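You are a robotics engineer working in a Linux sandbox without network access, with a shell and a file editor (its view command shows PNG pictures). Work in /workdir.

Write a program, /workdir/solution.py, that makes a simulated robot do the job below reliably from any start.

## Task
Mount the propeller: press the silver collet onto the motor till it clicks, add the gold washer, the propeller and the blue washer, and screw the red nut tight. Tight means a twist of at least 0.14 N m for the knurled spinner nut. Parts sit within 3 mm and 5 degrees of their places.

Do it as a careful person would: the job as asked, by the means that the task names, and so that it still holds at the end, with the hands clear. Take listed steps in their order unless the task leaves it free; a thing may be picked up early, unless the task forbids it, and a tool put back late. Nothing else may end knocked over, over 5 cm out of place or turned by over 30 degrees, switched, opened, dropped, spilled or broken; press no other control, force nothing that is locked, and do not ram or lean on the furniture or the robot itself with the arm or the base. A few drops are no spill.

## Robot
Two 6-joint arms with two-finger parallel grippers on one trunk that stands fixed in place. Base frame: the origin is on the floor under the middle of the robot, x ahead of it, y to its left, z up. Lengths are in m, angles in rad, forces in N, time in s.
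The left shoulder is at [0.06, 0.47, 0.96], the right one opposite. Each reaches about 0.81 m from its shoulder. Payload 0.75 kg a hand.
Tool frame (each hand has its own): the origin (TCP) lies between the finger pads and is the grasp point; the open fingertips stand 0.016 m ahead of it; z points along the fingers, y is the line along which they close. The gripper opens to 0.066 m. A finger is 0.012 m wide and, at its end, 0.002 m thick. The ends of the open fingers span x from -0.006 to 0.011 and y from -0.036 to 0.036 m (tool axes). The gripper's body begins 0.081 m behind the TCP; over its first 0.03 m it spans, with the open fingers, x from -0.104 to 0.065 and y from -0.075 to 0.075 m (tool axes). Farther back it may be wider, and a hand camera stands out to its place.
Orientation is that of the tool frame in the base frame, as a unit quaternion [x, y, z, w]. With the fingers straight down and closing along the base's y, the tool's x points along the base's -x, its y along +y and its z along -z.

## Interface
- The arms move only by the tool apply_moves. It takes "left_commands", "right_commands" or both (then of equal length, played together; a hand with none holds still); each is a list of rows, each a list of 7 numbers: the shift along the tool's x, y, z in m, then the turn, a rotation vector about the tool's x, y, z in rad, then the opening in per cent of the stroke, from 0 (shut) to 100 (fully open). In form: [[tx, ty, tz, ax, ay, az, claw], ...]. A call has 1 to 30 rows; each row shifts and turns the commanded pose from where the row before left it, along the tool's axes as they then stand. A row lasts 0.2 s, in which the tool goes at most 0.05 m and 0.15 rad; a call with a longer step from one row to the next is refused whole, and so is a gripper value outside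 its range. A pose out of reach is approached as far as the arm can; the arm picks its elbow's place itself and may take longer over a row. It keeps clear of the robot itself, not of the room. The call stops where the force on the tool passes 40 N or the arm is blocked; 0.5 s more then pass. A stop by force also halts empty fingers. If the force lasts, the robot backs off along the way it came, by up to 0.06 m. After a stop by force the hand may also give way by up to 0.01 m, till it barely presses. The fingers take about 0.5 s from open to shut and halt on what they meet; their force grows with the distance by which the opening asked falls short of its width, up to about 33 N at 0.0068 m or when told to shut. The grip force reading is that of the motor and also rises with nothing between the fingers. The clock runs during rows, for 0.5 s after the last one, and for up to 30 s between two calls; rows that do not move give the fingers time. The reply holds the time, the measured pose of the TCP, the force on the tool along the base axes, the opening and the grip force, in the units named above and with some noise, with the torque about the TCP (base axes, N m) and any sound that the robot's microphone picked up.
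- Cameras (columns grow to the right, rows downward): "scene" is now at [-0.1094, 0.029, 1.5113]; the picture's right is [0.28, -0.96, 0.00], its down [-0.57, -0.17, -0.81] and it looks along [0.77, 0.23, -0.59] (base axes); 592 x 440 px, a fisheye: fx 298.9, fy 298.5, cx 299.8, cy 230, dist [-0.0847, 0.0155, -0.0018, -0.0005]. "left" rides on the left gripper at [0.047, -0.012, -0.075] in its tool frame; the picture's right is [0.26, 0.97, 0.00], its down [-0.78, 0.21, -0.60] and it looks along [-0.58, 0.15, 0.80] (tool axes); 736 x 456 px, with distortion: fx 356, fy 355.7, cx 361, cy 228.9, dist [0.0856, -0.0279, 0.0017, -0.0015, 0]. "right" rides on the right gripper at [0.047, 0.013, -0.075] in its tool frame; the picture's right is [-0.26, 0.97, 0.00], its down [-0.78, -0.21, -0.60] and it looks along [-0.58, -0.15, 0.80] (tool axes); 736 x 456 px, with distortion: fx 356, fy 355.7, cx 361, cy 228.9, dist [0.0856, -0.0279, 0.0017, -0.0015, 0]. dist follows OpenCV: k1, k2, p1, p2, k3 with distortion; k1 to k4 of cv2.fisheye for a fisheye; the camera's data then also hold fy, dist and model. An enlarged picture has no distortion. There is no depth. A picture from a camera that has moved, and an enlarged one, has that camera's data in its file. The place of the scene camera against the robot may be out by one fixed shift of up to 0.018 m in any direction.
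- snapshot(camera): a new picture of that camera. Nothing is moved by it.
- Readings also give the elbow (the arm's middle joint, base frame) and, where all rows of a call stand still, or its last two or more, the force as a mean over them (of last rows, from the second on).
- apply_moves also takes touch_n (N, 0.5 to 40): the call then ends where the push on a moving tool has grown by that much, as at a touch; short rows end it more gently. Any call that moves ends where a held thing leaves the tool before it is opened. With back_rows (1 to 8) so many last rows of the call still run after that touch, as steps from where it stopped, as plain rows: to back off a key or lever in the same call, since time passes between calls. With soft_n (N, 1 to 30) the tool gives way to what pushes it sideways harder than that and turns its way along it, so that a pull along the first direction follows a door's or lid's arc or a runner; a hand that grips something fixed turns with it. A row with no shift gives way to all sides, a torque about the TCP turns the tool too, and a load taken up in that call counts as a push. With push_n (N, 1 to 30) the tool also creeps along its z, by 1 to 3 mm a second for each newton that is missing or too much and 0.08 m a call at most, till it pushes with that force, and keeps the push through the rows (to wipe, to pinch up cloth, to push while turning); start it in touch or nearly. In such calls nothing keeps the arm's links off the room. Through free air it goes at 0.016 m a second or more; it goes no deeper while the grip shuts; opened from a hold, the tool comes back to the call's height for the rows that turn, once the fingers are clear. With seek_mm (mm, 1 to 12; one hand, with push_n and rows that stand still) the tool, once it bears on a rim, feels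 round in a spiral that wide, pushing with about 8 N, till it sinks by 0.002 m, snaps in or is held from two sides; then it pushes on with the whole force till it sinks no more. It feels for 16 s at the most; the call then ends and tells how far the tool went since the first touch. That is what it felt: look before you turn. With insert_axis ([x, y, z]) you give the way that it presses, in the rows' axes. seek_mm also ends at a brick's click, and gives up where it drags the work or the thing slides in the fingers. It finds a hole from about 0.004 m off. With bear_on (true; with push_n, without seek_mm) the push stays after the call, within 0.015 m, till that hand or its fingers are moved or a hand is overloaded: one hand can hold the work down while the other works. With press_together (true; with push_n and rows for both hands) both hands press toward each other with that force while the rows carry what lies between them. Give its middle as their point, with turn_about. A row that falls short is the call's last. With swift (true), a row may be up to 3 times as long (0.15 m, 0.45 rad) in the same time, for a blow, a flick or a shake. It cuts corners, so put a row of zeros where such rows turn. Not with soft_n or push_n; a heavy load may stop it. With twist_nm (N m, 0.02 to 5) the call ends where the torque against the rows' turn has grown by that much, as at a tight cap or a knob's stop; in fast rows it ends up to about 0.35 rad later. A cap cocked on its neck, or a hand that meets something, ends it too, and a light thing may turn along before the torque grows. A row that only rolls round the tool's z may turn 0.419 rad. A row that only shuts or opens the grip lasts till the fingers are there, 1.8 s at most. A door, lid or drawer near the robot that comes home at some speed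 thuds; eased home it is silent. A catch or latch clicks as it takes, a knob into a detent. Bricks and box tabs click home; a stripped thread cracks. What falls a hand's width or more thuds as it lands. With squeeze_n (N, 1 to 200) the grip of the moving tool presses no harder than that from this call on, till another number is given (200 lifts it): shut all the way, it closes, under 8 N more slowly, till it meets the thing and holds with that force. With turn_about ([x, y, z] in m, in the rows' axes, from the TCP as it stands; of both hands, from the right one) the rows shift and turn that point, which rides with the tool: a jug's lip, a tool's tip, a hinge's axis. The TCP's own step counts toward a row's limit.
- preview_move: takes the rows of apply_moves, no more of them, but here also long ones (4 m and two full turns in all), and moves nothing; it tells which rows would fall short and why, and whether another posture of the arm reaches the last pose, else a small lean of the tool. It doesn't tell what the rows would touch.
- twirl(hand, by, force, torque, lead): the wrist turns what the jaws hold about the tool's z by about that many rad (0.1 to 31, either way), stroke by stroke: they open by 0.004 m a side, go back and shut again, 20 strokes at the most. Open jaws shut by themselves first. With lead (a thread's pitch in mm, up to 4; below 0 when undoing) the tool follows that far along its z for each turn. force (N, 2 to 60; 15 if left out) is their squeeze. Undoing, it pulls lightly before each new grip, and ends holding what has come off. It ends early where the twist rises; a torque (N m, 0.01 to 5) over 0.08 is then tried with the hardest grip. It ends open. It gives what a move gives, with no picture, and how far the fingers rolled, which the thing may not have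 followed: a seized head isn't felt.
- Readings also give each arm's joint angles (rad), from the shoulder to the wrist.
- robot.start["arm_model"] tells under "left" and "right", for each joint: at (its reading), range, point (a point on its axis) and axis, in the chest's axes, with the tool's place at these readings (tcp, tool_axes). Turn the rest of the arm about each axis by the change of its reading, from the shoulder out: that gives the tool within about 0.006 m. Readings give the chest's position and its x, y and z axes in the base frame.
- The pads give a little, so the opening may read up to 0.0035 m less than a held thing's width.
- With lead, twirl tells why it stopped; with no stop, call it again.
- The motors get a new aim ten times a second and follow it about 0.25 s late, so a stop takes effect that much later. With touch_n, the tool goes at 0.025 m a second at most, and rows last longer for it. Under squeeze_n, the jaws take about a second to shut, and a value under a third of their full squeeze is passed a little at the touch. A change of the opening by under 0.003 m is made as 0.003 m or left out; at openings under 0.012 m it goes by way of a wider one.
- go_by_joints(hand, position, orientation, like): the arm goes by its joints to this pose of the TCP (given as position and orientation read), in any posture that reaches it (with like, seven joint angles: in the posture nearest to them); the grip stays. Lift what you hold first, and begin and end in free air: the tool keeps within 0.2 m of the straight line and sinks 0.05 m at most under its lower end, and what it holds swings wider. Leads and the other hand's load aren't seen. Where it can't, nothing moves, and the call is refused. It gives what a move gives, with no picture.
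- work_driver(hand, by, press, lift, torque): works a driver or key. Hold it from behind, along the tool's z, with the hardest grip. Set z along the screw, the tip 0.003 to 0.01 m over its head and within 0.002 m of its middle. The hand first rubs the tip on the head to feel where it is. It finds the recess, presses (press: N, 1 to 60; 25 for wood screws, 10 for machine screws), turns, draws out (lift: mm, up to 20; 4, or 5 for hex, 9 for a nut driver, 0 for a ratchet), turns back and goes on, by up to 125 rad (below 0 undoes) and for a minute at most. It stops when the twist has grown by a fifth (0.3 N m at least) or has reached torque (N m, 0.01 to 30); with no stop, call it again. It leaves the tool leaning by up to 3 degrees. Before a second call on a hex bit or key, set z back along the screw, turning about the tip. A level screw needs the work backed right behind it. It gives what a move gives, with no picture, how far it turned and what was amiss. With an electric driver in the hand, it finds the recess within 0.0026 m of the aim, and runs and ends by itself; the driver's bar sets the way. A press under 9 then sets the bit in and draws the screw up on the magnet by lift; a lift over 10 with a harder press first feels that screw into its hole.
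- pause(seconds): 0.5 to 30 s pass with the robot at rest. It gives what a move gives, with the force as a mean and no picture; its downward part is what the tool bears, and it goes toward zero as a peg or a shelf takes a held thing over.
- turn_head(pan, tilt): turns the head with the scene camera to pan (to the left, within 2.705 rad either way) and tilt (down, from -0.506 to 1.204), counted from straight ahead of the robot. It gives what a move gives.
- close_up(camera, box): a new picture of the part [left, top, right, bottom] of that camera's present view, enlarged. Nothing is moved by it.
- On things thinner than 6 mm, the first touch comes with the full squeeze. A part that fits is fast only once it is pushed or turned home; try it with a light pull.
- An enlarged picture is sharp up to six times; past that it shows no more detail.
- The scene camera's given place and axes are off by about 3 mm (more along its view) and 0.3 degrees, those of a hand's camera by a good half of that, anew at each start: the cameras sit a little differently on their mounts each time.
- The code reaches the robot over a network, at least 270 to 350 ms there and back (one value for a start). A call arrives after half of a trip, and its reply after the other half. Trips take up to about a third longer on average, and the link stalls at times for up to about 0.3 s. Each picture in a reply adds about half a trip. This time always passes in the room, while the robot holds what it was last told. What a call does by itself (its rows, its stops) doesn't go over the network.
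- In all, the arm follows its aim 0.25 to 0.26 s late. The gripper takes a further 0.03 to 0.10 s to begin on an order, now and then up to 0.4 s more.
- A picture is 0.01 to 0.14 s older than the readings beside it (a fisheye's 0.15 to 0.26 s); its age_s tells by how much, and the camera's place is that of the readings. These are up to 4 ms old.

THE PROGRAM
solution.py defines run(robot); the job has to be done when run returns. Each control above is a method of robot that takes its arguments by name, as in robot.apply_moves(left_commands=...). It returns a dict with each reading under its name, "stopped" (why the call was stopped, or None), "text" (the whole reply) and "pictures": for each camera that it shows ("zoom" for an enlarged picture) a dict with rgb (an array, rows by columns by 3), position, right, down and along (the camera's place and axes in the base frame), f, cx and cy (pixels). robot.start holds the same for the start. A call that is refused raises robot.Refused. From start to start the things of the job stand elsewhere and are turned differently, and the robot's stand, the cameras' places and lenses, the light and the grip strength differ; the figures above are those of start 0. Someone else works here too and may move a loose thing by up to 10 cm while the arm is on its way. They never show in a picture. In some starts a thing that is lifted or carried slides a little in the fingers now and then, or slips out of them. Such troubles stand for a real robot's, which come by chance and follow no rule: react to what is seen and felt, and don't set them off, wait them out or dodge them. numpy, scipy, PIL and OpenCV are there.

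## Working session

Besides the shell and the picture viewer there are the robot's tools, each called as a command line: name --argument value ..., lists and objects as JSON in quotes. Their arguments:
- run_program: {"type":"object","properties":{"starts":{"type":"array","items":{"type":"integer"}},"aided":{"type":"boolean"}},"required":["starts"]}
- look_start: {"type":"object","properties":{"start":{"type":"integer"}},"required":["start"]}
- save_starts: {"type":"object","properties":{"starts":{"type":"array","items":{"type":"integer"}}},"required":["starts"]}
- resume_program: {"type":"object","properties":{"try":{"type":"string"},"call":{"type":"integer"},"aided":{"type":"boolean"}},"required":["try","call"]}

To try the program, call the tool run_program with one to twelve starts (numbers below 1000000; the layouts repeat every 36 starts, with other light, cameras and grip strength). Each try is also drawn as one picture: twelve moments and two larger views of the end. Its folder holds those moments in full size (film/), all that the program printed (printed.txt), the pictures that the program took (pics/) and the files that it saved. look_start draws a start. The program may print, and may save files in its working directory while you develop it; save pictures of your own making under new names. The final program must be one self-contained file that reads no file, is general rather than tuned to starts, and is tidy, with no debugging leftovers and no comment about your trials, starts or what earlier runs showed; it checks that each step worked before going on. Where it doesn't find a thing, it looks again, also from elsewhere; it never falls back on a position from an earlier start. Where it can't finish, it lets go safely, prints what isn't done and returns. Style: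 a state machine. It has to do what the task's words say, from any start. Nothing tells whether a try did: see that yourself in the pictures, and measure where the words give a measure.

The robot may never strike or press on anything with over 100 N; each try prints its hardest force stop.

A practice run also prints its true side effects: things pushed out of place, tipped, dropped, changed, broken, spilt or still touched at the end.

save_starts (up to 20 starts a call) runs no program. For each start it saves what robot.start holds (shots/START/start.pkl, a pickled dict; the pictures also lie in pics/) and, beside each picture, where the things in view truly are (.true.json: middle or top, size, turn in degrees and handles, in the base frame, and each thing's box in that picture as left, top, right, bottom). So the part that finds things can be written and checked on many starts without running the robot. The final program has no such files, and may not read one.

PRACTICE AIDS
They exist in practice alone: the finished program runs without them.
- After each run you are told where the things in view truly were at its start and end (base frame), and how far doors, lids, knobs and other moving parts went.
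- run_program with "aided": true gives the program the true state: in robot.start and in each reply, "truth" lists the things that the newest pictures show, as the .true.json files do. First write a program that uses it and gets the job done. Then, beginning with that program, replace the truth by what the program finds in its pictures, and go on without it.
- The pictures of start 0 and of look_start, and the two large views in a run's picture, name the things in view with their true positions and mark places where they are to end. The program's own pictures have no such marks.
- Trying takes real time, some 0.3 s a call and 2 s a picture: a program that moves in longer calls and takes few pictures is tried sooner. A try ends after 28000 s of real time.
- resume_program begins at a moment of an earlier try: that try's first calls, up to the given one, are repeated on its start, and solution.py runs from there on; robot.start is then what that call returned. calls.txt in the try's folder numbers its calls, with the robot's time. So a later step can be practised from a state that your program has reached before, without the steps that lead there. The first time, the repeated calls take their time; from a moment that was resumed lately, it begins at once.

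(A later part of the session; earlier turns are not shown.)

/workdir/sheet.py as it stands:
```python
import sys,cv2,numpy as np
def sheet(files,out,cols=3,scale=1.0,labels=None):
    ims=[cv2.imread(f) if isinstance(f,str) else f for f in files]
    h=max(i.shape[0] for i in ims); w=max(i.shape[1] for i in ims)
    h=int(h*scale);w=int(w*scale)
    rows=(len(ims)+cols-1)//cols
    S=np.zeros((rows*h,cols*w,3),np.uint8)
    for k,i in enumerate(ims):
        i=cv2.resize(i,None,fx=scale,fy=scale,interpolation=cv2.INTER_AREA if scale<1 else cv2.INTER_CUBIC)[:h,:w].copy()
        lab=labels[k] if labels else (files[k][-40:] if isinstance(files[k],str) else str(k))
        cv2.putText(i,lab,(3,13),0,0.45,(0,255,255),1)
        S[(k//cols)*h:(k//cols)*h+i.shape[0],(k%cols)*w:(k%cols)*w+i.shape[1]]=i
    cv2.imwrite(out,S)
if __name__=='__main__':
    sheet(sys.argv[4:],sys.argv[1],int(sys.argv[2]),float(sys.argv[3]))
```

run_program --starts '[0,1]' --aided true

```text
start 0: the program ran to its end; ended at 245 s after 167 calls; force stops 0; side effects: none; picture: runs/005_start0/film.png
truly, at the start (base frame, m): drive washer middle [0.502, 0.175, 0.867], turned 157.0 degrees; propeller middle [0.403, 0.21, 0.866], turned -94.0 degrees; prop washer middle [0.416, -0.102, 0.881], turned -70.0 degrees; collet middle [0.455, 0.23, 0.866], turned 167.0 degrees; knurled spinner nut middle [0.458, -0.183, 0.875], turned -91.0 degrees; peg block middle [0.432, -0.067, 0.872], turned -70.0 degrees
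truly, at the end (base frame, m): drive washer middle [0.502, 0.175, 0.867], turned 157.0 degrees; propeller middle [0.403, 0.21, 0.866], turned -94.0 degrees; prop washer middle [0.416, -0.102, 0.881], turned -70.0 degrees; collet middle [0.455, 0.23, 0.866], turned 167.0 degrees; knurled spinner nut middle [0.458, -0.183, 0.875], turned -91.0 degrees; black battery lead middle [0.698, -0.484, 0.871]; red battery lead middle [0.701, -0.477, 0.871]; battery plug middle [0.666, -0.374, 0.894], turned -90.0 degrees; flight controller middle [0.713, -0.488, 0.869], turned 46.0 degrees; yellow data tail middle [0.735, -0.514, 0.895]; teal data tail middle [0.735, -0.516, 0.893]; lilac data tail middle [0.736, -0.514, 0.891]; blue tape wrap middle [0.719, -0.589, 0.863], turned -166.0 degrees; black receiver wire middle [0.749, -0.482, 0.872]; orange receiver wire middle [0.751, -0.481, 0.873]; white receiver wire middle [0.75, -0.48, 0.871]
truly, parts that move: multimeter dial turns from -50 (shut) to 50 (open) degrees: -50 at the start, -50 to -50 on the way, -50 at the end
4, -0.5] 0.0659 
right cmd [0.474  0.0098 1.0515] err [-1.9 -0.9 -0.2] [-0.2  1.  -0.3] 209.7 [-3.4, -5.6, -1.9] 0.0659 
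right cmd [0.4714 0.0096 1.0512] err [-1.2 -0.3 -0.5] [-0.1  0.9 -0.2] 211.0 [-4.9, -5.9, -2.3] 0.0659 
right cmd [0.47   0.0097 1.0503] err [-1.3 -0.8  1.3] [-0.   0.7 -0.2] 212.0 [-4.3, -6.1, -2.3] 0.0659 
right cmd [0.4689 0.0093 1.0514] err [-1.6  0.2 -0. ] [-0.2  0.9  0. ] 213.2 [-2.1, -1.8, -0.8] 0.0659 
right cmd [0.4679 0.0094 1.0509] err [-1.5 -0.2  0.4] [-0.1  0.7 -0. ] 214.3 [-4.5, -4.9, -1.6] 0.0659 
right cmd [0.4668 0.0087 1.0511] err [-2.3 -1.  -1.5] [-0.2  1.  -0.2] 215.5 [-3.5, -5.9, -1.8] 0.0659 
right cmd [0.45 0.05 1.04] err [ 10.2 -29.2  12. ] [ 13.  -24.5  29.6] 217.2 [-1.2, -2.2, -0.1] 0.0659 
right cmd [0.48 0.05 1.04] err [-20.  -29.3  11. ] [ 12.9 -24.3  29.6] 218.2 [-1.8, -2.2, 1.1] 0.0659 
right cmd [0.45 0.05 1.04] err [-14.1 -42.6 -26.4] [ 11.2 -22.1  29.8] 219.6 [2.2, 2.5, -1.4] 0.0659 
right cmd [0.42 0.05 1.04] err [ -5.9 -53.3 -28.9] [ 11.9 -23.1  29.7] 221.2 [4.6, 7.2, 1.9] 0.0659 
right cmd [0.45 0.05 1.04] err [-14.4 -44.7  -5.5] [ 12.4 -24.1  29.7] 222.4 [-5.1, -7.3, -2.8] 0.0659 
right cmd [0.45 0.08 1.04] err [-32.5 -47.1  -3. ] [ 12.6 -24.   30.2] 223.9 [-5.1, -6.9, -4.5] 0.0659 
right cmd [0.45 0.05 1.04] err [-11.  -45.  -18.6] [ 11.7 -23.1  29.6] 225.2 [6.8, 8.5, 3.3] 0.0659 
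right cmd [0.45 0.02 1.04] err [  3.9 -41.2 -22.5] [ 11.7 -23.1  29.4] 226.7 [6.1, 6.1, 1.9] 0.0659 
right cmd [0.45 0.05 1.04] err [-19.3 -43.7  -6.7] [ 12.6 -24.   30.1] 227.9 [-5.8, -6.3, -3.4] 0.0659 
right cmd [0.45 0.05 1.07] err [-24.  -52.1 -28.4] [ 11.6 -22.8  29.9] 229.5 [0.2, 0.6, -2.6] 0.0659 
right cmd [0.45 0.05 1.04] err [-18.8 -44.5  -5.4] [ 12.5 -23.9  29.9] 230.8 [-3.6, -2.9, -1.1] 0.0659 
right cmd [0.45 0.05 1.02] err [-13.6 -38.4  -3.6] [ 12.3 -23.6  30.1] 232.3 [-4.8, -5.7, -1.5] 0.0659 
right cmd [0.45 0.05 1.04] err [-15.5 -42.  -22.5] [ 11.7 -22.9  29.9] 233.6 [2.8, 3.9, -1.4] 0.0659 
right cmd [0.45 0.05 1.04] err [-15.5 -42.3 -18.7] [ 11.8 -23.   29.7] 235.6 [-0.2, -0.3, -2.3] 0.0659 
right cmd [0.45 0.05 1.04] err [-14.9 -41.7 -17.2] [ 11.8 -23.4  30.1] 237.2 [2.6, 1.7, -0.8] 0.0659 
right cmd [0.45 0.05 1.04] err [-15.5 -41.7 -15.5] [ 11.9 -23.2  30.1] 239.0 [-2.2, -2.4, -2.8] 0.0659 
right cmd [0.45 0.05 1.04] err [-15.5 -41.8 -15.1] [ 11.9 -23.2  30.1] 240.7 [-1.7, -1.0, -2.4] 0.0659 
right cmd [ 0.3  -0.45  1.12] err [ 247.1  -57.3 -130.6] [ 13.5 -23.9  29.5] 244.8 [-5.0, 1.8, -1.7] 0.0659

start 1: the program ran to its end; ended at 256 s after 167 calls; force stops 0; side effects: none; picture: runs/005_start1/film.png
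truly, at the start (base frame, m): drive washer middle [0.416, 0.204, 0.869], turned 25.0 degrees; propeller middle [0.433, 0.305, 0.867], turned 71.0 degrees; prop washer middle [0.418, -0.03, 0.881], turned -107.0 degrees; collet middle [0.491, -0.128, 0.866], turned -92.0 degrees; knurled spinner nut middle [0.372, -0.036, 0.875], turned -49.0 degrees; peg block middle [0.452, -0.012, 0.872], turned -107.0 degrees; multimeter lead middle [0.665, 0.198, 0.868]
truly, at the end (base frame, m): drive washer middle [0.416, 0.204, 0.869], turned 25.0 degrees; propeller middle [0.433, 0.305, 0.867], turned 71.0 degrees; prop washer middle [0.418, -0.03, 0.881], turned -107.0 degrees; knurled spinner nut middle [0.372, -0.036, 0.875], turned -49.0 degrees; black battery lead middle [0.698, -0.434, 0.871]; red battery lead middle [0.701, -0.427, 0.871]; flight controller middle [0.713, -0.438, 0.869], turned 46.0 degrees; yellow data tail middle [0.735, -0.464, 0.895]; teal data tail middle [0.735, -0.466, 0.893]; lilac data tail middle [0.737, -0.463, 0.891]; receiver plug middle [0.729, -0.484, 0.868], turned 46.0 degrees; aileron output plug middle [0.731, -0.482, 0.868], turned 46.0 degrees; black heat-shrink middle [0.753, -0.499, 0.904], turned -90.0 degrees; flap output plug middle [0.732, -0.48, 0.868], turned 46.0 degrees; white aileron signal wire middle [0.765, -0.514, 0.887]; blue flap signal wire middle [0.766, -0.517, 0.89]
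truly, parts that move: multimeter dial turns from -50 (shut) to 50 (open) degrees: -50 at the start, -50 to -50 on the way, -50 at the end
 0.   0.7 -0.3] 216.6 [-4.0, -4.8, -1.2] 0.066 
right cmd [0.474  0.0079 1.0516] err [-1.1 -0.4  0.2] [-0.1  0.7 -0.4] 218.1 [-5.3, -4.7, -1.7] 0.066 
right cmd [0.4721 0.0081 1.0506] err [ 0.1 -0.9  0.9] [ 0.   0.6 -0.5] 219.5 [-2.1, -3.3, -0.7] 0.066 
right cmd [0.4719 0.0072 1.0519] err [-1.4  0.2  1.1] [ 0.1  0.7 -0.1] 220.7 [-3.7, -5.3, -2.6] 0.066 
right cmd [0.4705 0.0072 1.0524] err [-0.9 -0.2  1.3] [ 0.   0.5 -0.2] 221.8 [-4.3, -5.4, -2.4] 0.066 
right cmd [0.4704 0.0067 1.0541] err [-0.8 -0.7  0.5] [-0.1  0.6 -0.5] 223.0 [-4.5, -5.0, -1.5] 0.066 
right cmd [0.47   0.0058 1.0554] err [-1.3 -0.2 -0.5] [-0.1  0.7 -0.3] 224.1 [-4.5, -5.0, -2.6] 0.066 
right cmd [0.45 0.05 1.04] err [ 11.7 -29.3   8.9] [ 12.4 -24.9  29.2] 225.9 [-3.0, -3.3, -1.1] 0.066 
right cmd [0.48 0.05 1.04] err [-18.4 -29.5   9.6] [ 12.4 -24.9  29.2] 227.0 [-2.5, -3.7, -1.2] 0.066 
right cmd [0.45 0.05 1.04] err [ -9.  -43.5 -18.8] [ 11.9 -23.8  29.2] 228.4 [7.2, 9.1, 2.0] 0.066 
right cmd [0.42 0.05 1.04] err [ -4.1 -55.1 -29. ] [ 12.  -24.   29.2] 230.2 [4.7, 6.7, 1.1] 0.066 
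right cmd [0.45 0.05 1.04] err [-10.1 -45.9  -4.5] [ 12.6 -25.   28.8] 231.5 [-5.1, -6.5, -1.9] 0.066 
right cmd [0.45 0.08 1.04] err [-30.4 -48.   -2. ] [ 12.9 -24.7  29.6] 233.3 [-5.8, -6.7, -2.4] 0.066 
right cmd [0.45 0.05 1.04] err [ -9.1 -43.1 -17.5] [ 11.7 -24.   28.9] 234.7 [6.2, 8.8, 1.8] 0.066 
right cmd [0.45 0.02 1.04] err [  6.9 -41.  -21.3] [ 11.8 -24.   28.7] 236.3 [7.0, 7.0, 1.0] 0.066 
right cmd [0.45 0.05 1.04] err [-13.8 -42.1  -4.5] [ 12.9 -24.9  29.4] 237.7 [-4.9, -7.4, -2.4] 0.066 
right cmd [0.45 0.05 1.07] err [-19.5 -50.6 -25.2] [ 11.8 -23.7  29.2] 239.3 [2.5, 2.9, 0.0] 0.066 
right cmd [0.45 0.05 1.04] err [-12.5 -44.5  -3.6] [ 12.5 -24.7  29.1] 240.6 [-4.2, -5.5, -1.1] 0.066 
right cmd [0.45 0.05 1.02] err [ -5.3 -38.4  -2.7] [ 12.4 -24.5  29.1] 242.4 [-4.8, -5.7, -1.5] 0.066 
right cmd [0.45 0.05 1.04] err [ -7.8 -41.5 -19. ] [ 12.2 -24.1  29. ] 243.7 [6.2, 8.8, 0.8] 0.066 
right cmd [0.45 0.05 1.04] err [ -9.3 -42.8 -19.4] [ 12.  -23.8  29.1] 245.9 [6.6, 8.1, 2.9] 0.066 
right cmd [0.45 0.05 1.04] err [ -9.1 -43.8 -18.8] [ 11.6 -24.   29.6] 247.6 [-0.7, -1.6, -2.1] 0.066 
right cmd [0.45 0.05 1.04] err [ -8.5 -43.3 -17.6] [ 11.8 -24.3  29.6] 249.8 [2.0, 2.1, -1.8] 0.066 
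right cmd [0.45 0.05 1.04] err [ -9.4 -43.6 -15.8] [ 11.9 -23.9  29.1] 251.5 [1.1, 1.1, -0.3] 0.066 
right cmd [ 0.3  -0.45  1.12] err [ 250.2  -63.4 -132.7] [ 13.5 -24.9  28.7] 255.8 [-5.6, 1.7, -1.0] 0.066
```

```bash
cd /workdir; ls runs
```

```text
002_start1
004_start0
005_start0
005_start1
```

```bash
cd /workdir; cut -c1-150 runs/005_start0/printed.txt | head -78; ls -l --time-style=full-iso runs/005_start*/{solution.py,film.png,log.pkl}; ls -l --time-style=full-iso runs/005_start0/pics/*.png | awk '{print $7,$9}' | head -24
```

```text
left cmd [0.3  0.45 1.12] err [ 2.5  0.3 -2.7] [-0.3  0.5 -0.1] 2.1 [2.8, -0.1, 2.7] 0.0659 
right cmd [ 0.3  -0.45  1.12] err [ 0.   0.2 -3. ] [0.6 0.2 0. ] 5.0 [2.9, 0.3, 2.1] 0.0659 
left cmd [0.467  0.2851 1.0358] err [-2.   0.7 -0.6] [-0.5  0.3  0.1] 13.8 [-5.6, 2.9, -2.8] 0.0659 
left cmd [0.4625 0.2942 1.0685] err [-0.5 -0.9 -8.2] [0.1 1.2 0.1] 16.6 [0.1, -0.1, -1.8] 0.0659 
left cmd [0.4962 0.2361 1.0377] err [-0.7 -0.8 -2.6] [-0.3  0.4  0.3] 18.8 [-6.8, 3.9, -3.4] 0.0659 
left cmd [0.3939 0.2566 1.0645] err [ 3.4 -0.7 -5.5] [ 0.2  0.9 -0.2] 20.9 [4.8, -3.1, 2.5] 0.0659 
left cmd [0.3812 0.1937 1.0588] err [-0.8  3.2 -1.2] [-0.1  0.1 -0. ] 22.9 [-4.5, 3.7, -2.2] 0.0659 
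left cmd [0.4166 0.1918 1.0622] err [ 1.8 -0.4 -6. ] [ 0.3  1.  -0.2] 26.5 [6.1, -1.9, 1.3] 0.0659 
left cmd [0.416  0.2494 1.0325] err [ 0.6 -1.4 -6.2] [0.4 1.  0.4] 30.8 [5.8, -3.5, 1.8] 0.0659 
left cmd [0.4438 0.095  1.0577] err [-3.3  2.1 -1.1] [0.2 0.5 0.1] 33.6 [-4.2, 3.6, -1.5] 0.0659 
left cmd [0.4246 0.1264 1.0342] err [0.2 0.7 0.4] [ 0.1  0.1 -0.1] 37.9 [-5.3, 6.2, -3.3] 0.0659 
left cmd [0.4146 0.0851 1.0426] err [ 2.1  0.4 -1.7] [-0.   0.1 -0.1] 40.9 [-6.7, 6.6, -3.5] 0.0659 
left cmd [0.4325 0.1187 1.0676] err [-0.1 -0.4 -2.2] [ 0.3  0.4 -0.2] 43.8 [-5.6, 4.2, -4.5] 0.0659 
left cmd [0.4246 0.2547 1.0542] err [-1.7  0.3 -0.1] [-0.2  0.4  0.2] 48.2 [-5.4, 1.5, -1.9] 0.0659 
left cmd [0.3959 0.1799 1.0404] err [ 1.4 -1.  -5.2] [0.4 0.5 0.3] 52.5 [3.6, -3.8, 0.5] 0.0659 
left cmd [0.506  0.1952 1.0543] err [ 0.3  1.6 -2.9] [ 0.   0.2 -0.2] 56.6 [-8.6, 4.2, -5.1] 0.0659 
left cmd [0.4025 0.116  1.0436] err [  1.8   0.3 -11.2] [0.8 1.  0. ] 59.7 [8.9, -3.9, 1.0] 0.0659 
left cmd [0.3939 0.278  1.0549] err [ 1.2 -0.8 -5.3] [-0.   1.   0.2] 62.6 [6.2, -2.5, 1.8] 0.0659 
left cmd [0.3911 0.2893 1.0558] err [ 0.8 -1.8 -3.9] [-0.1  0.9  0.2] 64.9 [4.8, -2.3, 1.6] 0.0659 
left cmd [0.4648 0.1273 1.053 ] err [-0.2  0.3 -2.2] [0.2 0.3 0.2] 67.6 [-6.3, 4.3, -2.6] 0.0659 
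left cmd [0.3889 0.0634 1.0355] err [-1.9 -1.2  0.1] [ 0.1  0.1 -0.1] 70.2 [-6.2, 7.6, -3.7] 0.0659 
left cmd [0.4724 0.1283 1.0349] err [ 0.8 -0.9  0.3] [ 0.3  0.4 -0.3] 75.4 [-4.3, 4.5, -2.3] 0.0659 
left cmd [0.4721 0.1203 1.044 ] err [ 3.4 -0.2  6.4] [-0.2 -0.7  0.4] 78.9 [0.6, -0.2, 0.9] 0.0659 
left cmd [0.4324 0.154  1.0404] err [-0.7  0.9  1.7] [-0.   0.3  0.4] 82.0 [-5.5, 4.5, -2.4] 0.0659 
left cmd [0.4315 0.155  1.0425] err [-0.1  0.1  0.3] [0.1 0.2 0. ] 84.1 [-7.0, 4.4, -3.3] 0.0659 
left cmd [0.4313 0.1552 1.0426] err [-0.4  0.1  0.6] [0.1 0.4 0.1] 85.4 [-5.4, 5.0, -3.5] 0.0659 
left cmd [0.4311 0.1553 1.0429] err [-0.6  0.2  0.9] [0.1 0.3 0.3] 86.6 [-2.8, 2.6, -1.6] 0.0659 
left cmd [0.4308 0.1556 1.0444] err [-0.1  0.1  1.1] [0.  0.2 0.1] 87.7 [-5.6, 5.2, -4.1] 0.0659 
left cmd [0.4308 0.1556 1.0457] err [0.1 0.1 0.5] [0.2 0.4 0.3] 88.8 [-5.6, 5.4, -3.3] 0.0659 
left cmd [0.431  0.1554 1.0454] err [-0.   0.2  1.2] [0.  0.1 0.3] 90.0 [-1.7, 3.0, -1.4] 0.0659 
left cmd [0.4311 0.1553 1.0469] err [ 0.1 -0.2 -0. ] [0.3 0.4 0.2] 91.2 [-3.3, 2.4, -0.8] 0.0659 
left cmd [0.4314 0.155  1.0466] err [-0.7  0.5  0.7] [0.  0.2 0.2] 92.3 [-5.5, 4.9, -4.6] 0.0659 
left cmd [0.45 0.05 1.04] err [-6.8 52.1  5.9] [  0.1   0.8 -18.9] 94.0 [-2.5, 2.1, -1.3] 0.0659 
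left cmd [0.48 0.05 1.04] err [-34.6  50.1 -10.5] [  1.    2.3 -18.8] 95.0 [-3.3, 3.0, -4.1] 0.0659 
left cmd [0.45 0.05 1.04] err [-34.7  60.5  -8.7] [  1.3   2.3 -18.8] 96.4 [7.9, -7.2, 3.6] 0.0659 
left cmd [0.42 0.05 1.04] err [-31.3  69.1  -2.4] [  0.9   1.7 -18.8] 97.9 [7.0, -5.9, 2.5] 0.0659 
left cmd [0.45 0.05 1.04] err [-37.3  61.9   3.8] [  0.2   0.9 -18.5] 99.1 [-5.6, 5.4, -4.1] 0.0659 
left cmd [0.45 0.08 1.04] err [-24.4  57.4  -4.9] [  0.8   2.  -18.3] 100.6 [6.7, -6.0, 3.8] 0.0659 
left cmd [0.45 0.05 1.04] err [-37.8  60.2   5.9] [  0.2   1.  -18.9] 101.9 [-5.2, 5.3, -3.9] 0.0659 
left cmd [0.45 0.02 1.04] err [-45.2  62.6   1.8] [  0.5   1.2 -19. ] 103.4 [-5.9, 6.5, -3.1] 0.0659 
left cmd [0.45 0.05 1.04] err [-32.8  59.   -5. ] [  1.    2.1 -18.4] 104.6 [8.0, -8.2, 3.0] 0.0659 
left cmd [0.45 0.05 1.07] err [-35.   60.2   8. ] [  0.    0.6 -18.6] 106.1 [-5.1, 5.9, -3.2] 0.0659 
left cmd [0.45 0.05 1.04] err [-32.1  56.8  -2.6] [  0.8   1.7 -18.5] 107.3 [7.5, -7.8, 3.8] 0.0659 
left cmd [0.45 0.05 1.02] err [-32.7  57.6  -6.9] [  1.    2.1 -18.5] 109.0 [6.7, -7.5, 3.4] 0.0659 
left cmd [0.45 0.05 1.04] err [-35.   59.8   3.1] [  0.2   1.  -18.6] 110.3 [-6.4, 5.5, -2.7] 0.0659 
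left cmd [0.45 0.05 1.04] err [-35.1  59.6   4.6] [  0.3   1.1 -18.9] 112.2 [-1.9, 1.4, -0.3] 0.0659 
left cmd [0.45 0.05 1.04] err [-34.4  58.8   3.8] [  0.2   1.2 -18.6] 113.8 [2.2, -2.3, 1.3] 0.0659 
left cmd [0.45 0.05 1.04] err [-34.8  59.5   4.6] [  0.2   1.1 -18.7] 115.8 [-5.9, 6.5, -2.8] 0.0659 
left cmd [0.45 0.05 1.04] err [-33.9  58.9   3.4] [  0.3   1.2 -19.1] 117.4 [3.7, -2.4, 2.1] 0.0659 
left cmd [0.3  0.45 1.12] err [103.5  88.1   6.6] [ -0.6   1.  -18.5] 121.0 [-3.9, -1.1, -3.2] 0.0659 
right cmd [ 0.4033 -0.0668  1.0529] err [ 0.7 -0.   4.4] [ 0.7 -0.1 -0. ] 124.4 [-0.5, -0.9, -0.6] 0.0659 
right cmd [ 0.4289 -0.1889  1.0406] err [ 0.5 -0.5 -1.1] [ 0.1  0.3 -0.4] 127.5 [-6.3, -3.6, -3.3] 0.0659 
right cmd [ 0.4417 -0.1648  1.0383] err [ 1.5  1.1 -9.4] [-0.3  1.2  0.3] 129.9 [7.7, 4.7, 2.0] 0.0659 
right cmd [ 0.4234 -0.1238  1.0444] err [-0.3 -1.6  1.5] [0.4 0.3 0.2] 134.6 [-5.7, -4.3, -4.0] 0.0659 
right cmd [ 0.4521 -0.0605  1.0474] err [ 0.3  1.6 -0.4] [ 0.1  0.5 -0. ] 138.2 [2.9, 1.6, 1.3] 0.0659 
right cmd [ 0.4503 -0.106   1.0432] err [ 0.9 -0.2 -1.4] [ 0.3  0.6 -0.1] 142.7 [1.4, 1.7, 0.8] 0.0659 
right cmd [ 0.4262 -0.196   1.0456] err [ 0.1 -0.9 -4.7] [-0.3  1.2 -0.1] 145.8 [5.1, 1.5, 0.7] 0.0659 
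right cmd [ 0.3987 -0.063   1.055 ] err [-0.3 -0.5  0.9] [ 0.4  0.7 -0.2] 151.1 [-6.3, -6.1, -3.4] 0.0659 
right cmd [ 0.4066 -0.1918  1.0665] err [ 0.7  3.6 -6.8] [-0.1  0.9 -0.5] 155.8 [4.4, 5.7, 0.9] 0.0659 
right cmd [ 0.4027 -0.1418  1.0542] err [ 0.5  2.1 -7.9] [-0.5  1.   0.3] 159.9 [6.7, 6.7, 2.7] 0.0659 
right cmd [ 0.4022 -0.102   1.0562] err [-2.1 -0.7 -0.6] [ 0.1  0.6 -0.2] 161.8 [-2.2, -2.2, -0.6] 0.0659 
right cmd [ 0.4469 -0.1262  1.0557] err [  1.8   1.2 -10.8] [-0.5  1.2  0.3] 166.7 [7.7, 3.4, 2.0] 0.0659 
right cmd [ 0.4319 -0.0884  1.0439] err [-0.5  0.1  1.9] [ 0.5  0.3 -0.2] 170.1 [-4.1, -3.9, -1.5] 0.0659 
right cmd [ 0.4315 -0.1256  1.0365] err [  1.4   2.6 -10.7] [-0.5  1.3  0. ] 172.7 [8.1, 7.3, 3.1] 0.0659 
right cmd [ 0.4915 -0.1748  1.0442] err [-0.6  0.5 -0.3] [0.2 0.6 0. ] 177.6 [-7.9, -5.4, -4.4] 0.0659 
right cmd [ 0.4494 -0.1366  1.0542] err [ 0.3  1.3 -6.6] [-0.6  1.5 -0.2] 182.0 [-3.3, -2.5, -3.6] 0.0659 
right cmd [ 0.3836 -0.1848  1.0556] err [ 0.6 -0.9 -5.2] [-0.3  1.1 -0.3] 184.3 [5.6, 4.5, 2.2] 0.0659 
right cmd [ 0.462  -0.1255  1.0381] err [-0.9 -0.5 -1.8] [-0.   1.  -0.2] 189.4 [-1.4, -2.2, -0.4] 0.0659 
right cmd [ 0.3848 -0.1599  1.0432] err [ 0.1  2.2 -4.2] [-0.5  1.1  0.2] 192.4 [5.5, 4.2, 2.8] 0.0659 
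right cmd [ 0.4406 -0.1248  1.0592] err [-1.1 -0.1  0.9] [0.1 0.7 0.2] 195.5 [-7.7, -6.0, -3.9] 0.0659 
right cmd [ 0.5425 -0.1677  1.0478] err [ 0.4  1.1 -9.9] [-0.5  1.8  0.5] 200.4 [6.9, 2.6, 1.2] 0.0659 
right cmd [4.9000e-01 4.0000e-04 1.0539e+00] err [-3.2  1.3 -0.1] [ 0.2  0.8 -0.1] 203.4 [-4.3, -5.2, -1.7] 0.0659 
right cmd [0.4809 0.0069 1.0528] err [-0.8 -1.3 -1.3] [ 0.   0.9 -0.4] 206.3 [-3.0, -3.8, -1.8] 0.0659 
right cmd [0.4768 0.0085 1.0517] err [-1.  -0.5 -0.3] [ 0.1  0.9 -0.4] 208.2 [-3.1, -2.4, -0.5] 0.0659 
right cmd [0.474  0.0098 1.0515] err [-1.9 -0.9 -0.2] [-0.2  1.  -0.3] 209.7 [-3.4, -5.6, -1.9] 0.0659 
right cmd [0.4714 0.0096 1.0512] err [-1.2 -0.3 -0.5] [-0.1  0.9 -0.2] 211.0 [-4.9, -5.9, -2.3] 0.0659 
right cmd [0.47   0.0097 1.0503] err [-1.3 -0.8  1.3] [-0.   0.7 -0.2] 212.0 [-4.3, -6.1, -2.3] 0.0659 
right cmd [0.4689 0.0093 1.0514] err [-1.6  0.2 -0. ] [-0.2  0.9  0. ] 213.2 [-2.1, -1.8, -0.8] 0.0659 
-rw-r--r-- 1 agent agent  1240179 1970-01-01 00:00:00.000000000 +0000 runs/005_start0/film.png
-rw-r--r-- 1 agent agent 70750226 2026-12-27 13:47:54.683744989 +0000 runs/005_start0/log.pkl
-rw-r--r-- 1 agent agent     1580 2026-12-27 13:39:17.568363179 +0000 runs/005_start0/solution.py
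-rw-r--r-- 1 agent agent  1276218 1970-01-01 00:00:00.000000000 +0000 runs/005_start1/film.png
-rw-r--r-- 1 agent agent 70768323 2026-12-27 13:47:39.663745155 +0000 runs/005_start1/log.pkl
-rw-r--r-- 1 agent agent     1580 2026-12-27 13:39:18.077645264 +0000 runs/005_start1/solution.py
00:00:00.000000000 runs/005_start0/pics/000_left.png
00:00:00.000000000 runs/005_start0/pics/000_right.png
00:00:00.000000000 runs/005_start0/pics/000_scene.png
00:00:00.000000000 runs/005_start0/pics/006_scene.png
00:00:00.000000000 runs/005_start0/pics/007_zoom.png
00:00:00.000000000 runs/005_start0/pics/008_zoom.png
00:00:00.000000000 runs/005_start0/pics/009_zoom.png
00:00:00.000000000 runs/005_start0/pics/010_zoom.png
00:00:00.000000000 runs/005_start0/pics/011_zoom.png
00:00:00.000000000 runs/005_start0/pics/012_zoom.png
00:00:00.000000000 runs/005_start0/pics/015_left.png
00:00:00.000000000 runs/005_start0/pics/017_left.png
00:00:00.000000000 runs/005_start0/pics/020_left.png
00:00:00.000000000 runs/005_start0/pics/022_left.png
00:00:00.000000000 runs/005_start0/pics/024_left.png
00:00:00.000000000 runs/005_start0/pics/027_left.png
00:00:00.000000000 runs/005_start0/pics/029_left.png
00:00:00.000000000 runs/005_start0/pics/032_left.png
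00:00:00.000000000 runs/005_start0/pics/034_left.png
00:00:00.000000000 runs/005_start0/pics/037_left.png
00:00:00.000000000 runs/005_start0/pics/039_left.png
00:00:00.000000000 runs/005_start0/pics/042_left.png
00:00:00.000000000 runs/005_start0/pics/044_left.png
00:00:00.000000000 runs/005_start0/pics/047_left.png
```

```bash
cd /workdir; python3 sheet.py v/a.png 3 0.8 runs/005_start0/pics/{015,017,020,022,024,027,029,032,034}_left.png;  python3 sheet.py v/b.png 3 1 runs/005_start0/pics/{007,009,011,008,010,012}_zoom.png
```

```text
(no output)
```

View /workdir/v/a.png

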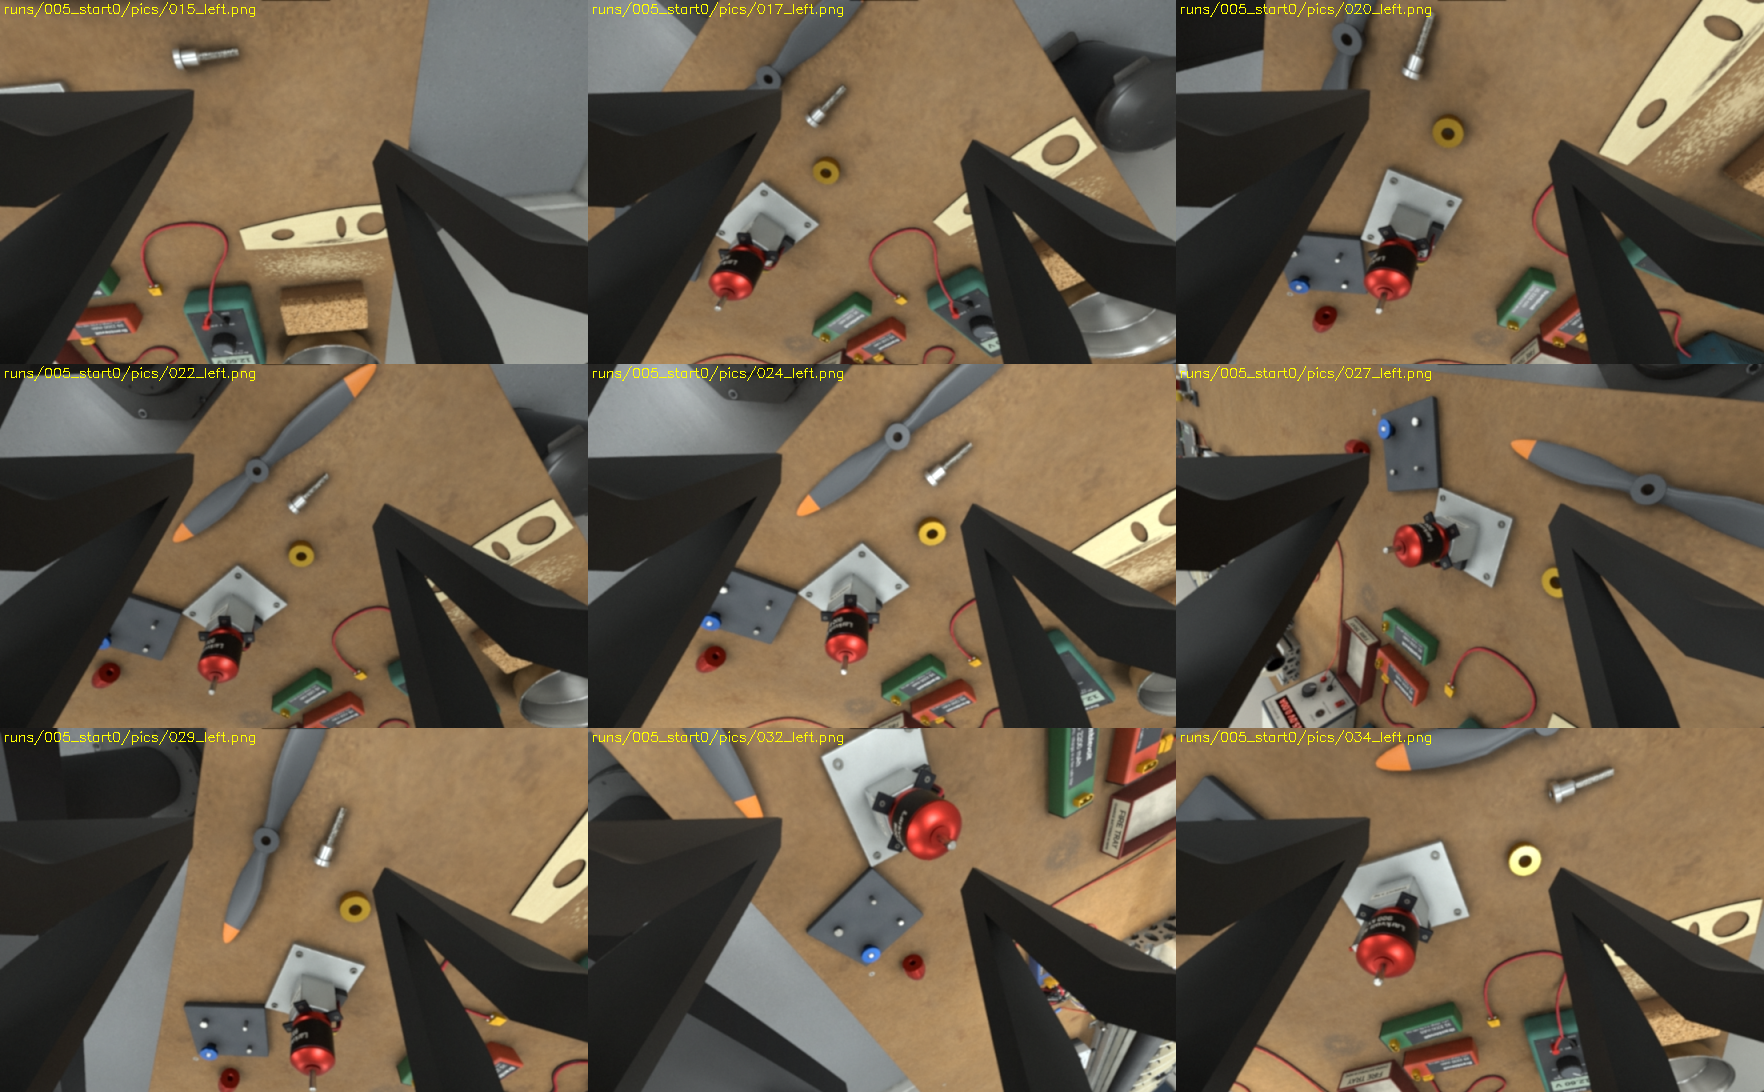

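View /workdir/v/b.png

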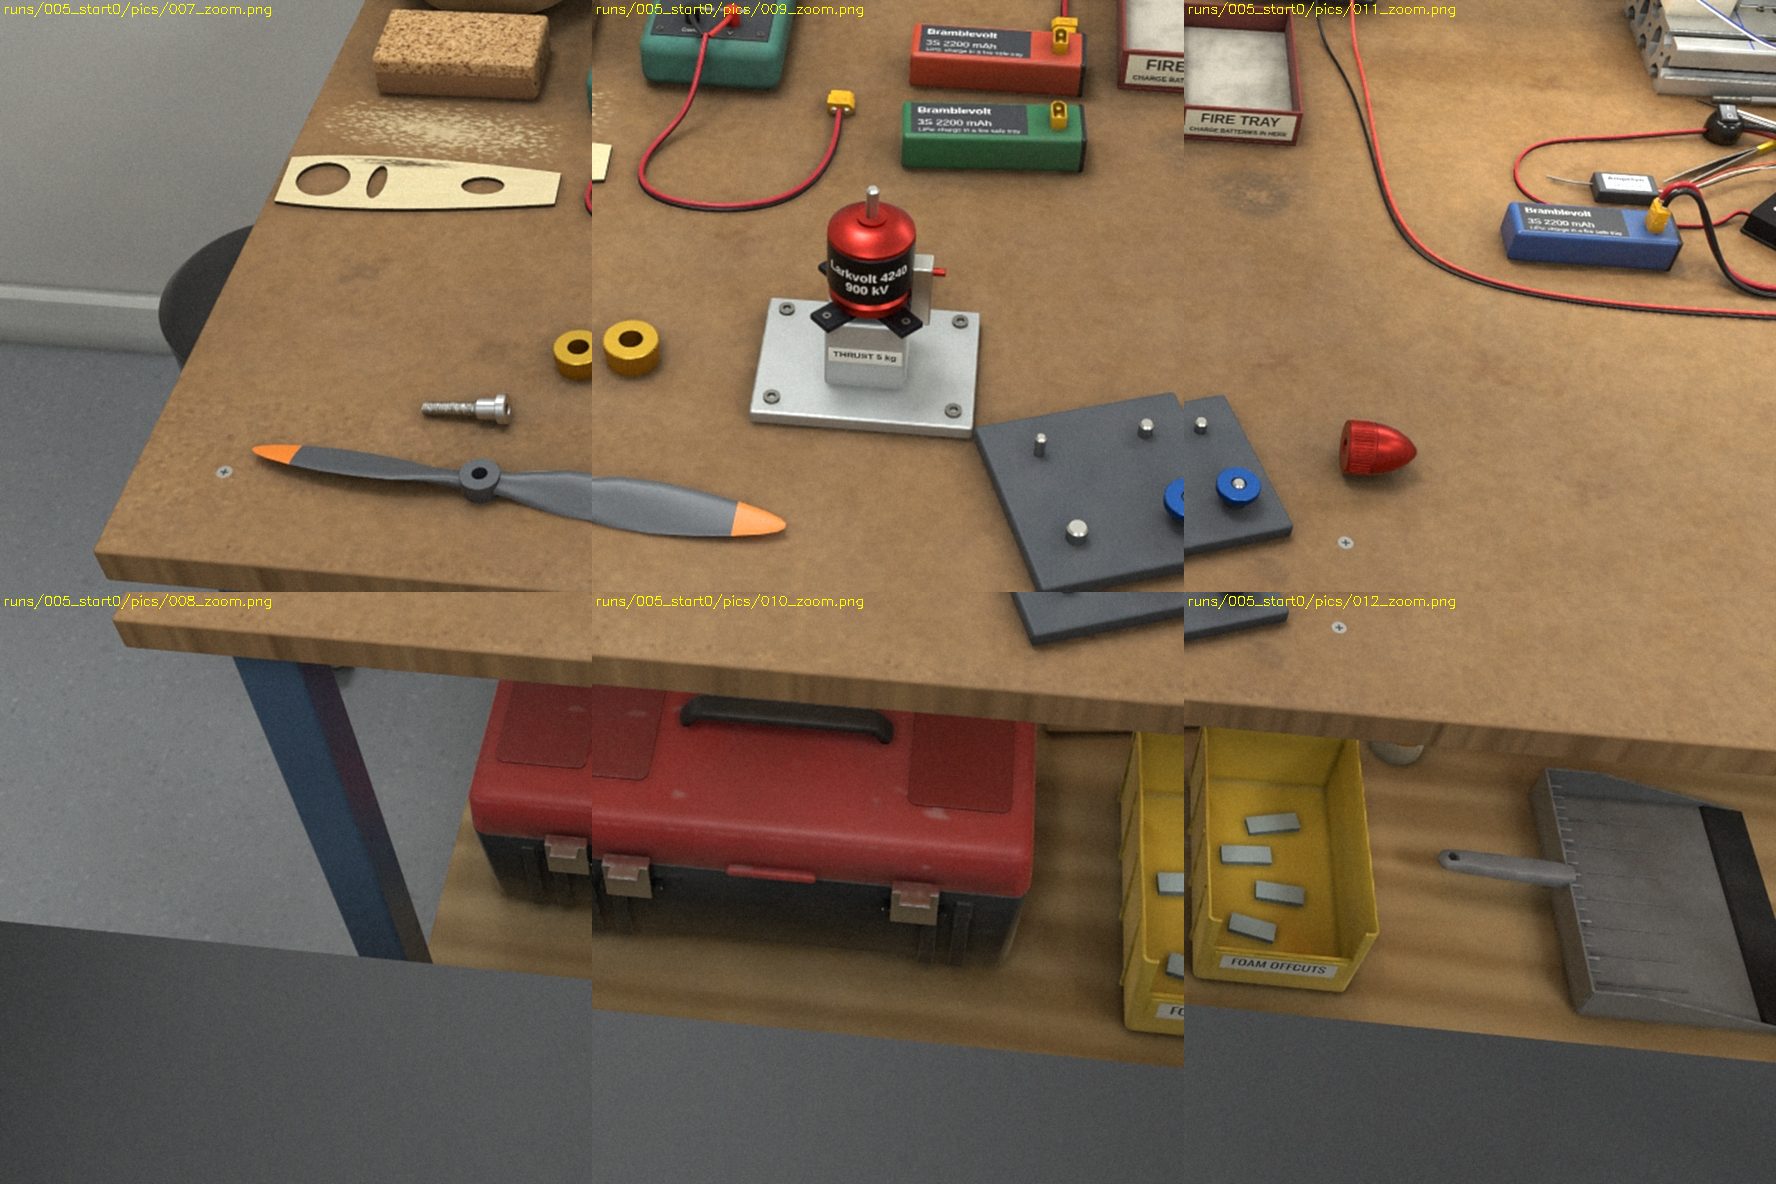

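```bash
cd /workdir; cat > dev/cam.py <<'E'
import numpy as np, cv2
from base import rv,lg
class View:
    def __init__(s,pic):
        s.rgb=pic['rgb']; s.p=np.array(pic['position'],float)
        R=np.array([pic['right'],pic['down'],pic['along']],float).T
        u,_,vt=np.linalg.svd(R); s.R=u@vt
        s.f=np.array([pic['f'],pic.get('fy',pic['f'])]); s.c=np.array([pic['cx'],pic['cy']]); s.model=pic.get('model'); s.k=np.array(pic.get('dist',[0]*5),float)
    def distort(s,x,y):
        if s.model=='radial':
            k1,k2,p1,p2,k3=s.k; r2=np.minimum(x*x+y*y,2.5); g=1+r2*(k1+r2*(k2+r2*k3))
            return x*g+2*p1*x*y+p2*(r2+2*x*x), y*g+p1*(r2+2*y*y)+2*p2*x*y
        if s.model=='fisheye':
            r=np.hypot(x,y)+1e-12; t=np.arctan(r); t2=t*t; g=t*(1+t2*(s.k[0]+t2*(s.k[1]+t2*(s.k[2]+t2*s.k[3]))))/r
            return x*g,y*g
        return x,y
    def project(s,P):
        Q=(np.asarray(P)-s.p)@s.R; z=np.maximum(Q[...,2],1e-4)
        x,y=s.distort(Q[...,0]/z,Q[...,1]/z)
        return np.stack([x,y],-1)*s.f+s.c
    def rays(s,uv):
        t=(np.asarray(uv,float)-s.c)/s.f; x,y=t[...,0].copy(),t[...,1].copy()
        if s.model:
            for _ in range(30):
                a,b=s.distort(x,y); x=x+t[...,0]-a; y=y+t[...,1]-b
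        d=np.stack([x,y,np.ones_like(x)],-1)@s.R.T
        return d/np.linalg.norm(d,axis=-1,keepdims=True)
    def on_plane(s,uv,z):
        d=s.rays(uv); return s.p+d*((z-s.p[2])/d[...,2])[...,None]
    def ortho(s,x0,y0,nx,ny,res,z=0.86,img=None):
        X,Y=np.meshgrid(x0+res*np.arange(nx),y0+res*np.arange(ny),indexing='ij')
        uv=s.project(np.stack([X,Y,np.full_like(X,z)],-1)).astype(np.float32)
        img=s.rgb if img is None else img
        h,w=img.shape[:2]
        ok=(uv[...,0]>1)&(uv[...,0]<w-2)&(uv[...,1]>1)&(uv[...,1]<h-2)
        return cv2.remap(img,uv[...,0],uv[...,1],cv2.INTER_LINEAR),ok
E
cat > dev/t1.py <<'E'
import sys; sys.path.insert(0,'/workdir/dev'); sys.path.insert(0,'/workdir')
from base import *; from cam import *; from sheet import sheet
L=pickle.load(open('/workdir/runs/005_start0/log.pkl','rb'))['log']
G=(0.33,-0.25,400,650,0.001)
def wood(rgb,ok):
    f=cv2.GaussianBlur(rgb.astype(np.float32),(0,0),1)+1
    a=np.log(f[...,0]/f[...,1]); b=np.log(f[...,1]/f[...,2]); l=np.log(f[...,1])
    c=ok&(a>0.1)&(a<0.55)&(b>0.15)&(b<0.8)&(f[...,1]>40)
    ma,mb=np.median(a[c]),np.median(b[c])
    m=c&(abs(a-ma)<0.08)&(abs(b-mb)<0.13)
    return cv2.erode(m.astype(np.uint8),np.ones((7,7)))>0
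def band(rgb,m,s1=1.0,s2=5):
    g=np.log(rgb.astype(np.float32).sum(2)+3); w=m.astype(np.float32)
    B=lambda s:cv2.GaussianBlur(g*w,(0,0),s)/(cv2.GaussianBlur(w,(0,0),s)+1e-4)
    return (B(s1)-B(s2))*w
M=np.zeros((G[2],G[3],3),np.float32);W=np.zeros(M.shape[:2])
for e in L:
    if e['box'] is not None:
        o,ok=View(e['pic']).ortho(*G); M+=o*ok[...,None]; W+=ok
M/=np.maximum(W,1)[...,None]
m=wood(M,W>0)
show=lambda b:cv2.cvtColor(np.clip(128+b*3000,0,255).astype(np.uint8),cv2.COLOR_GRAY2BGR)
ims=[M[...,::-1].astype(np.uint8),show(band(M,m))]
for k in (9,11,42):
    o,ok=View(L[k]['pic']).ortho(*G); ims+=[o[...,::-1],show(band(o,wood(o,ok)))]
sheet(ims,'/workdir/v/a.png',2)
E
python3 dev/t1.py
```

```text
(no output)
```

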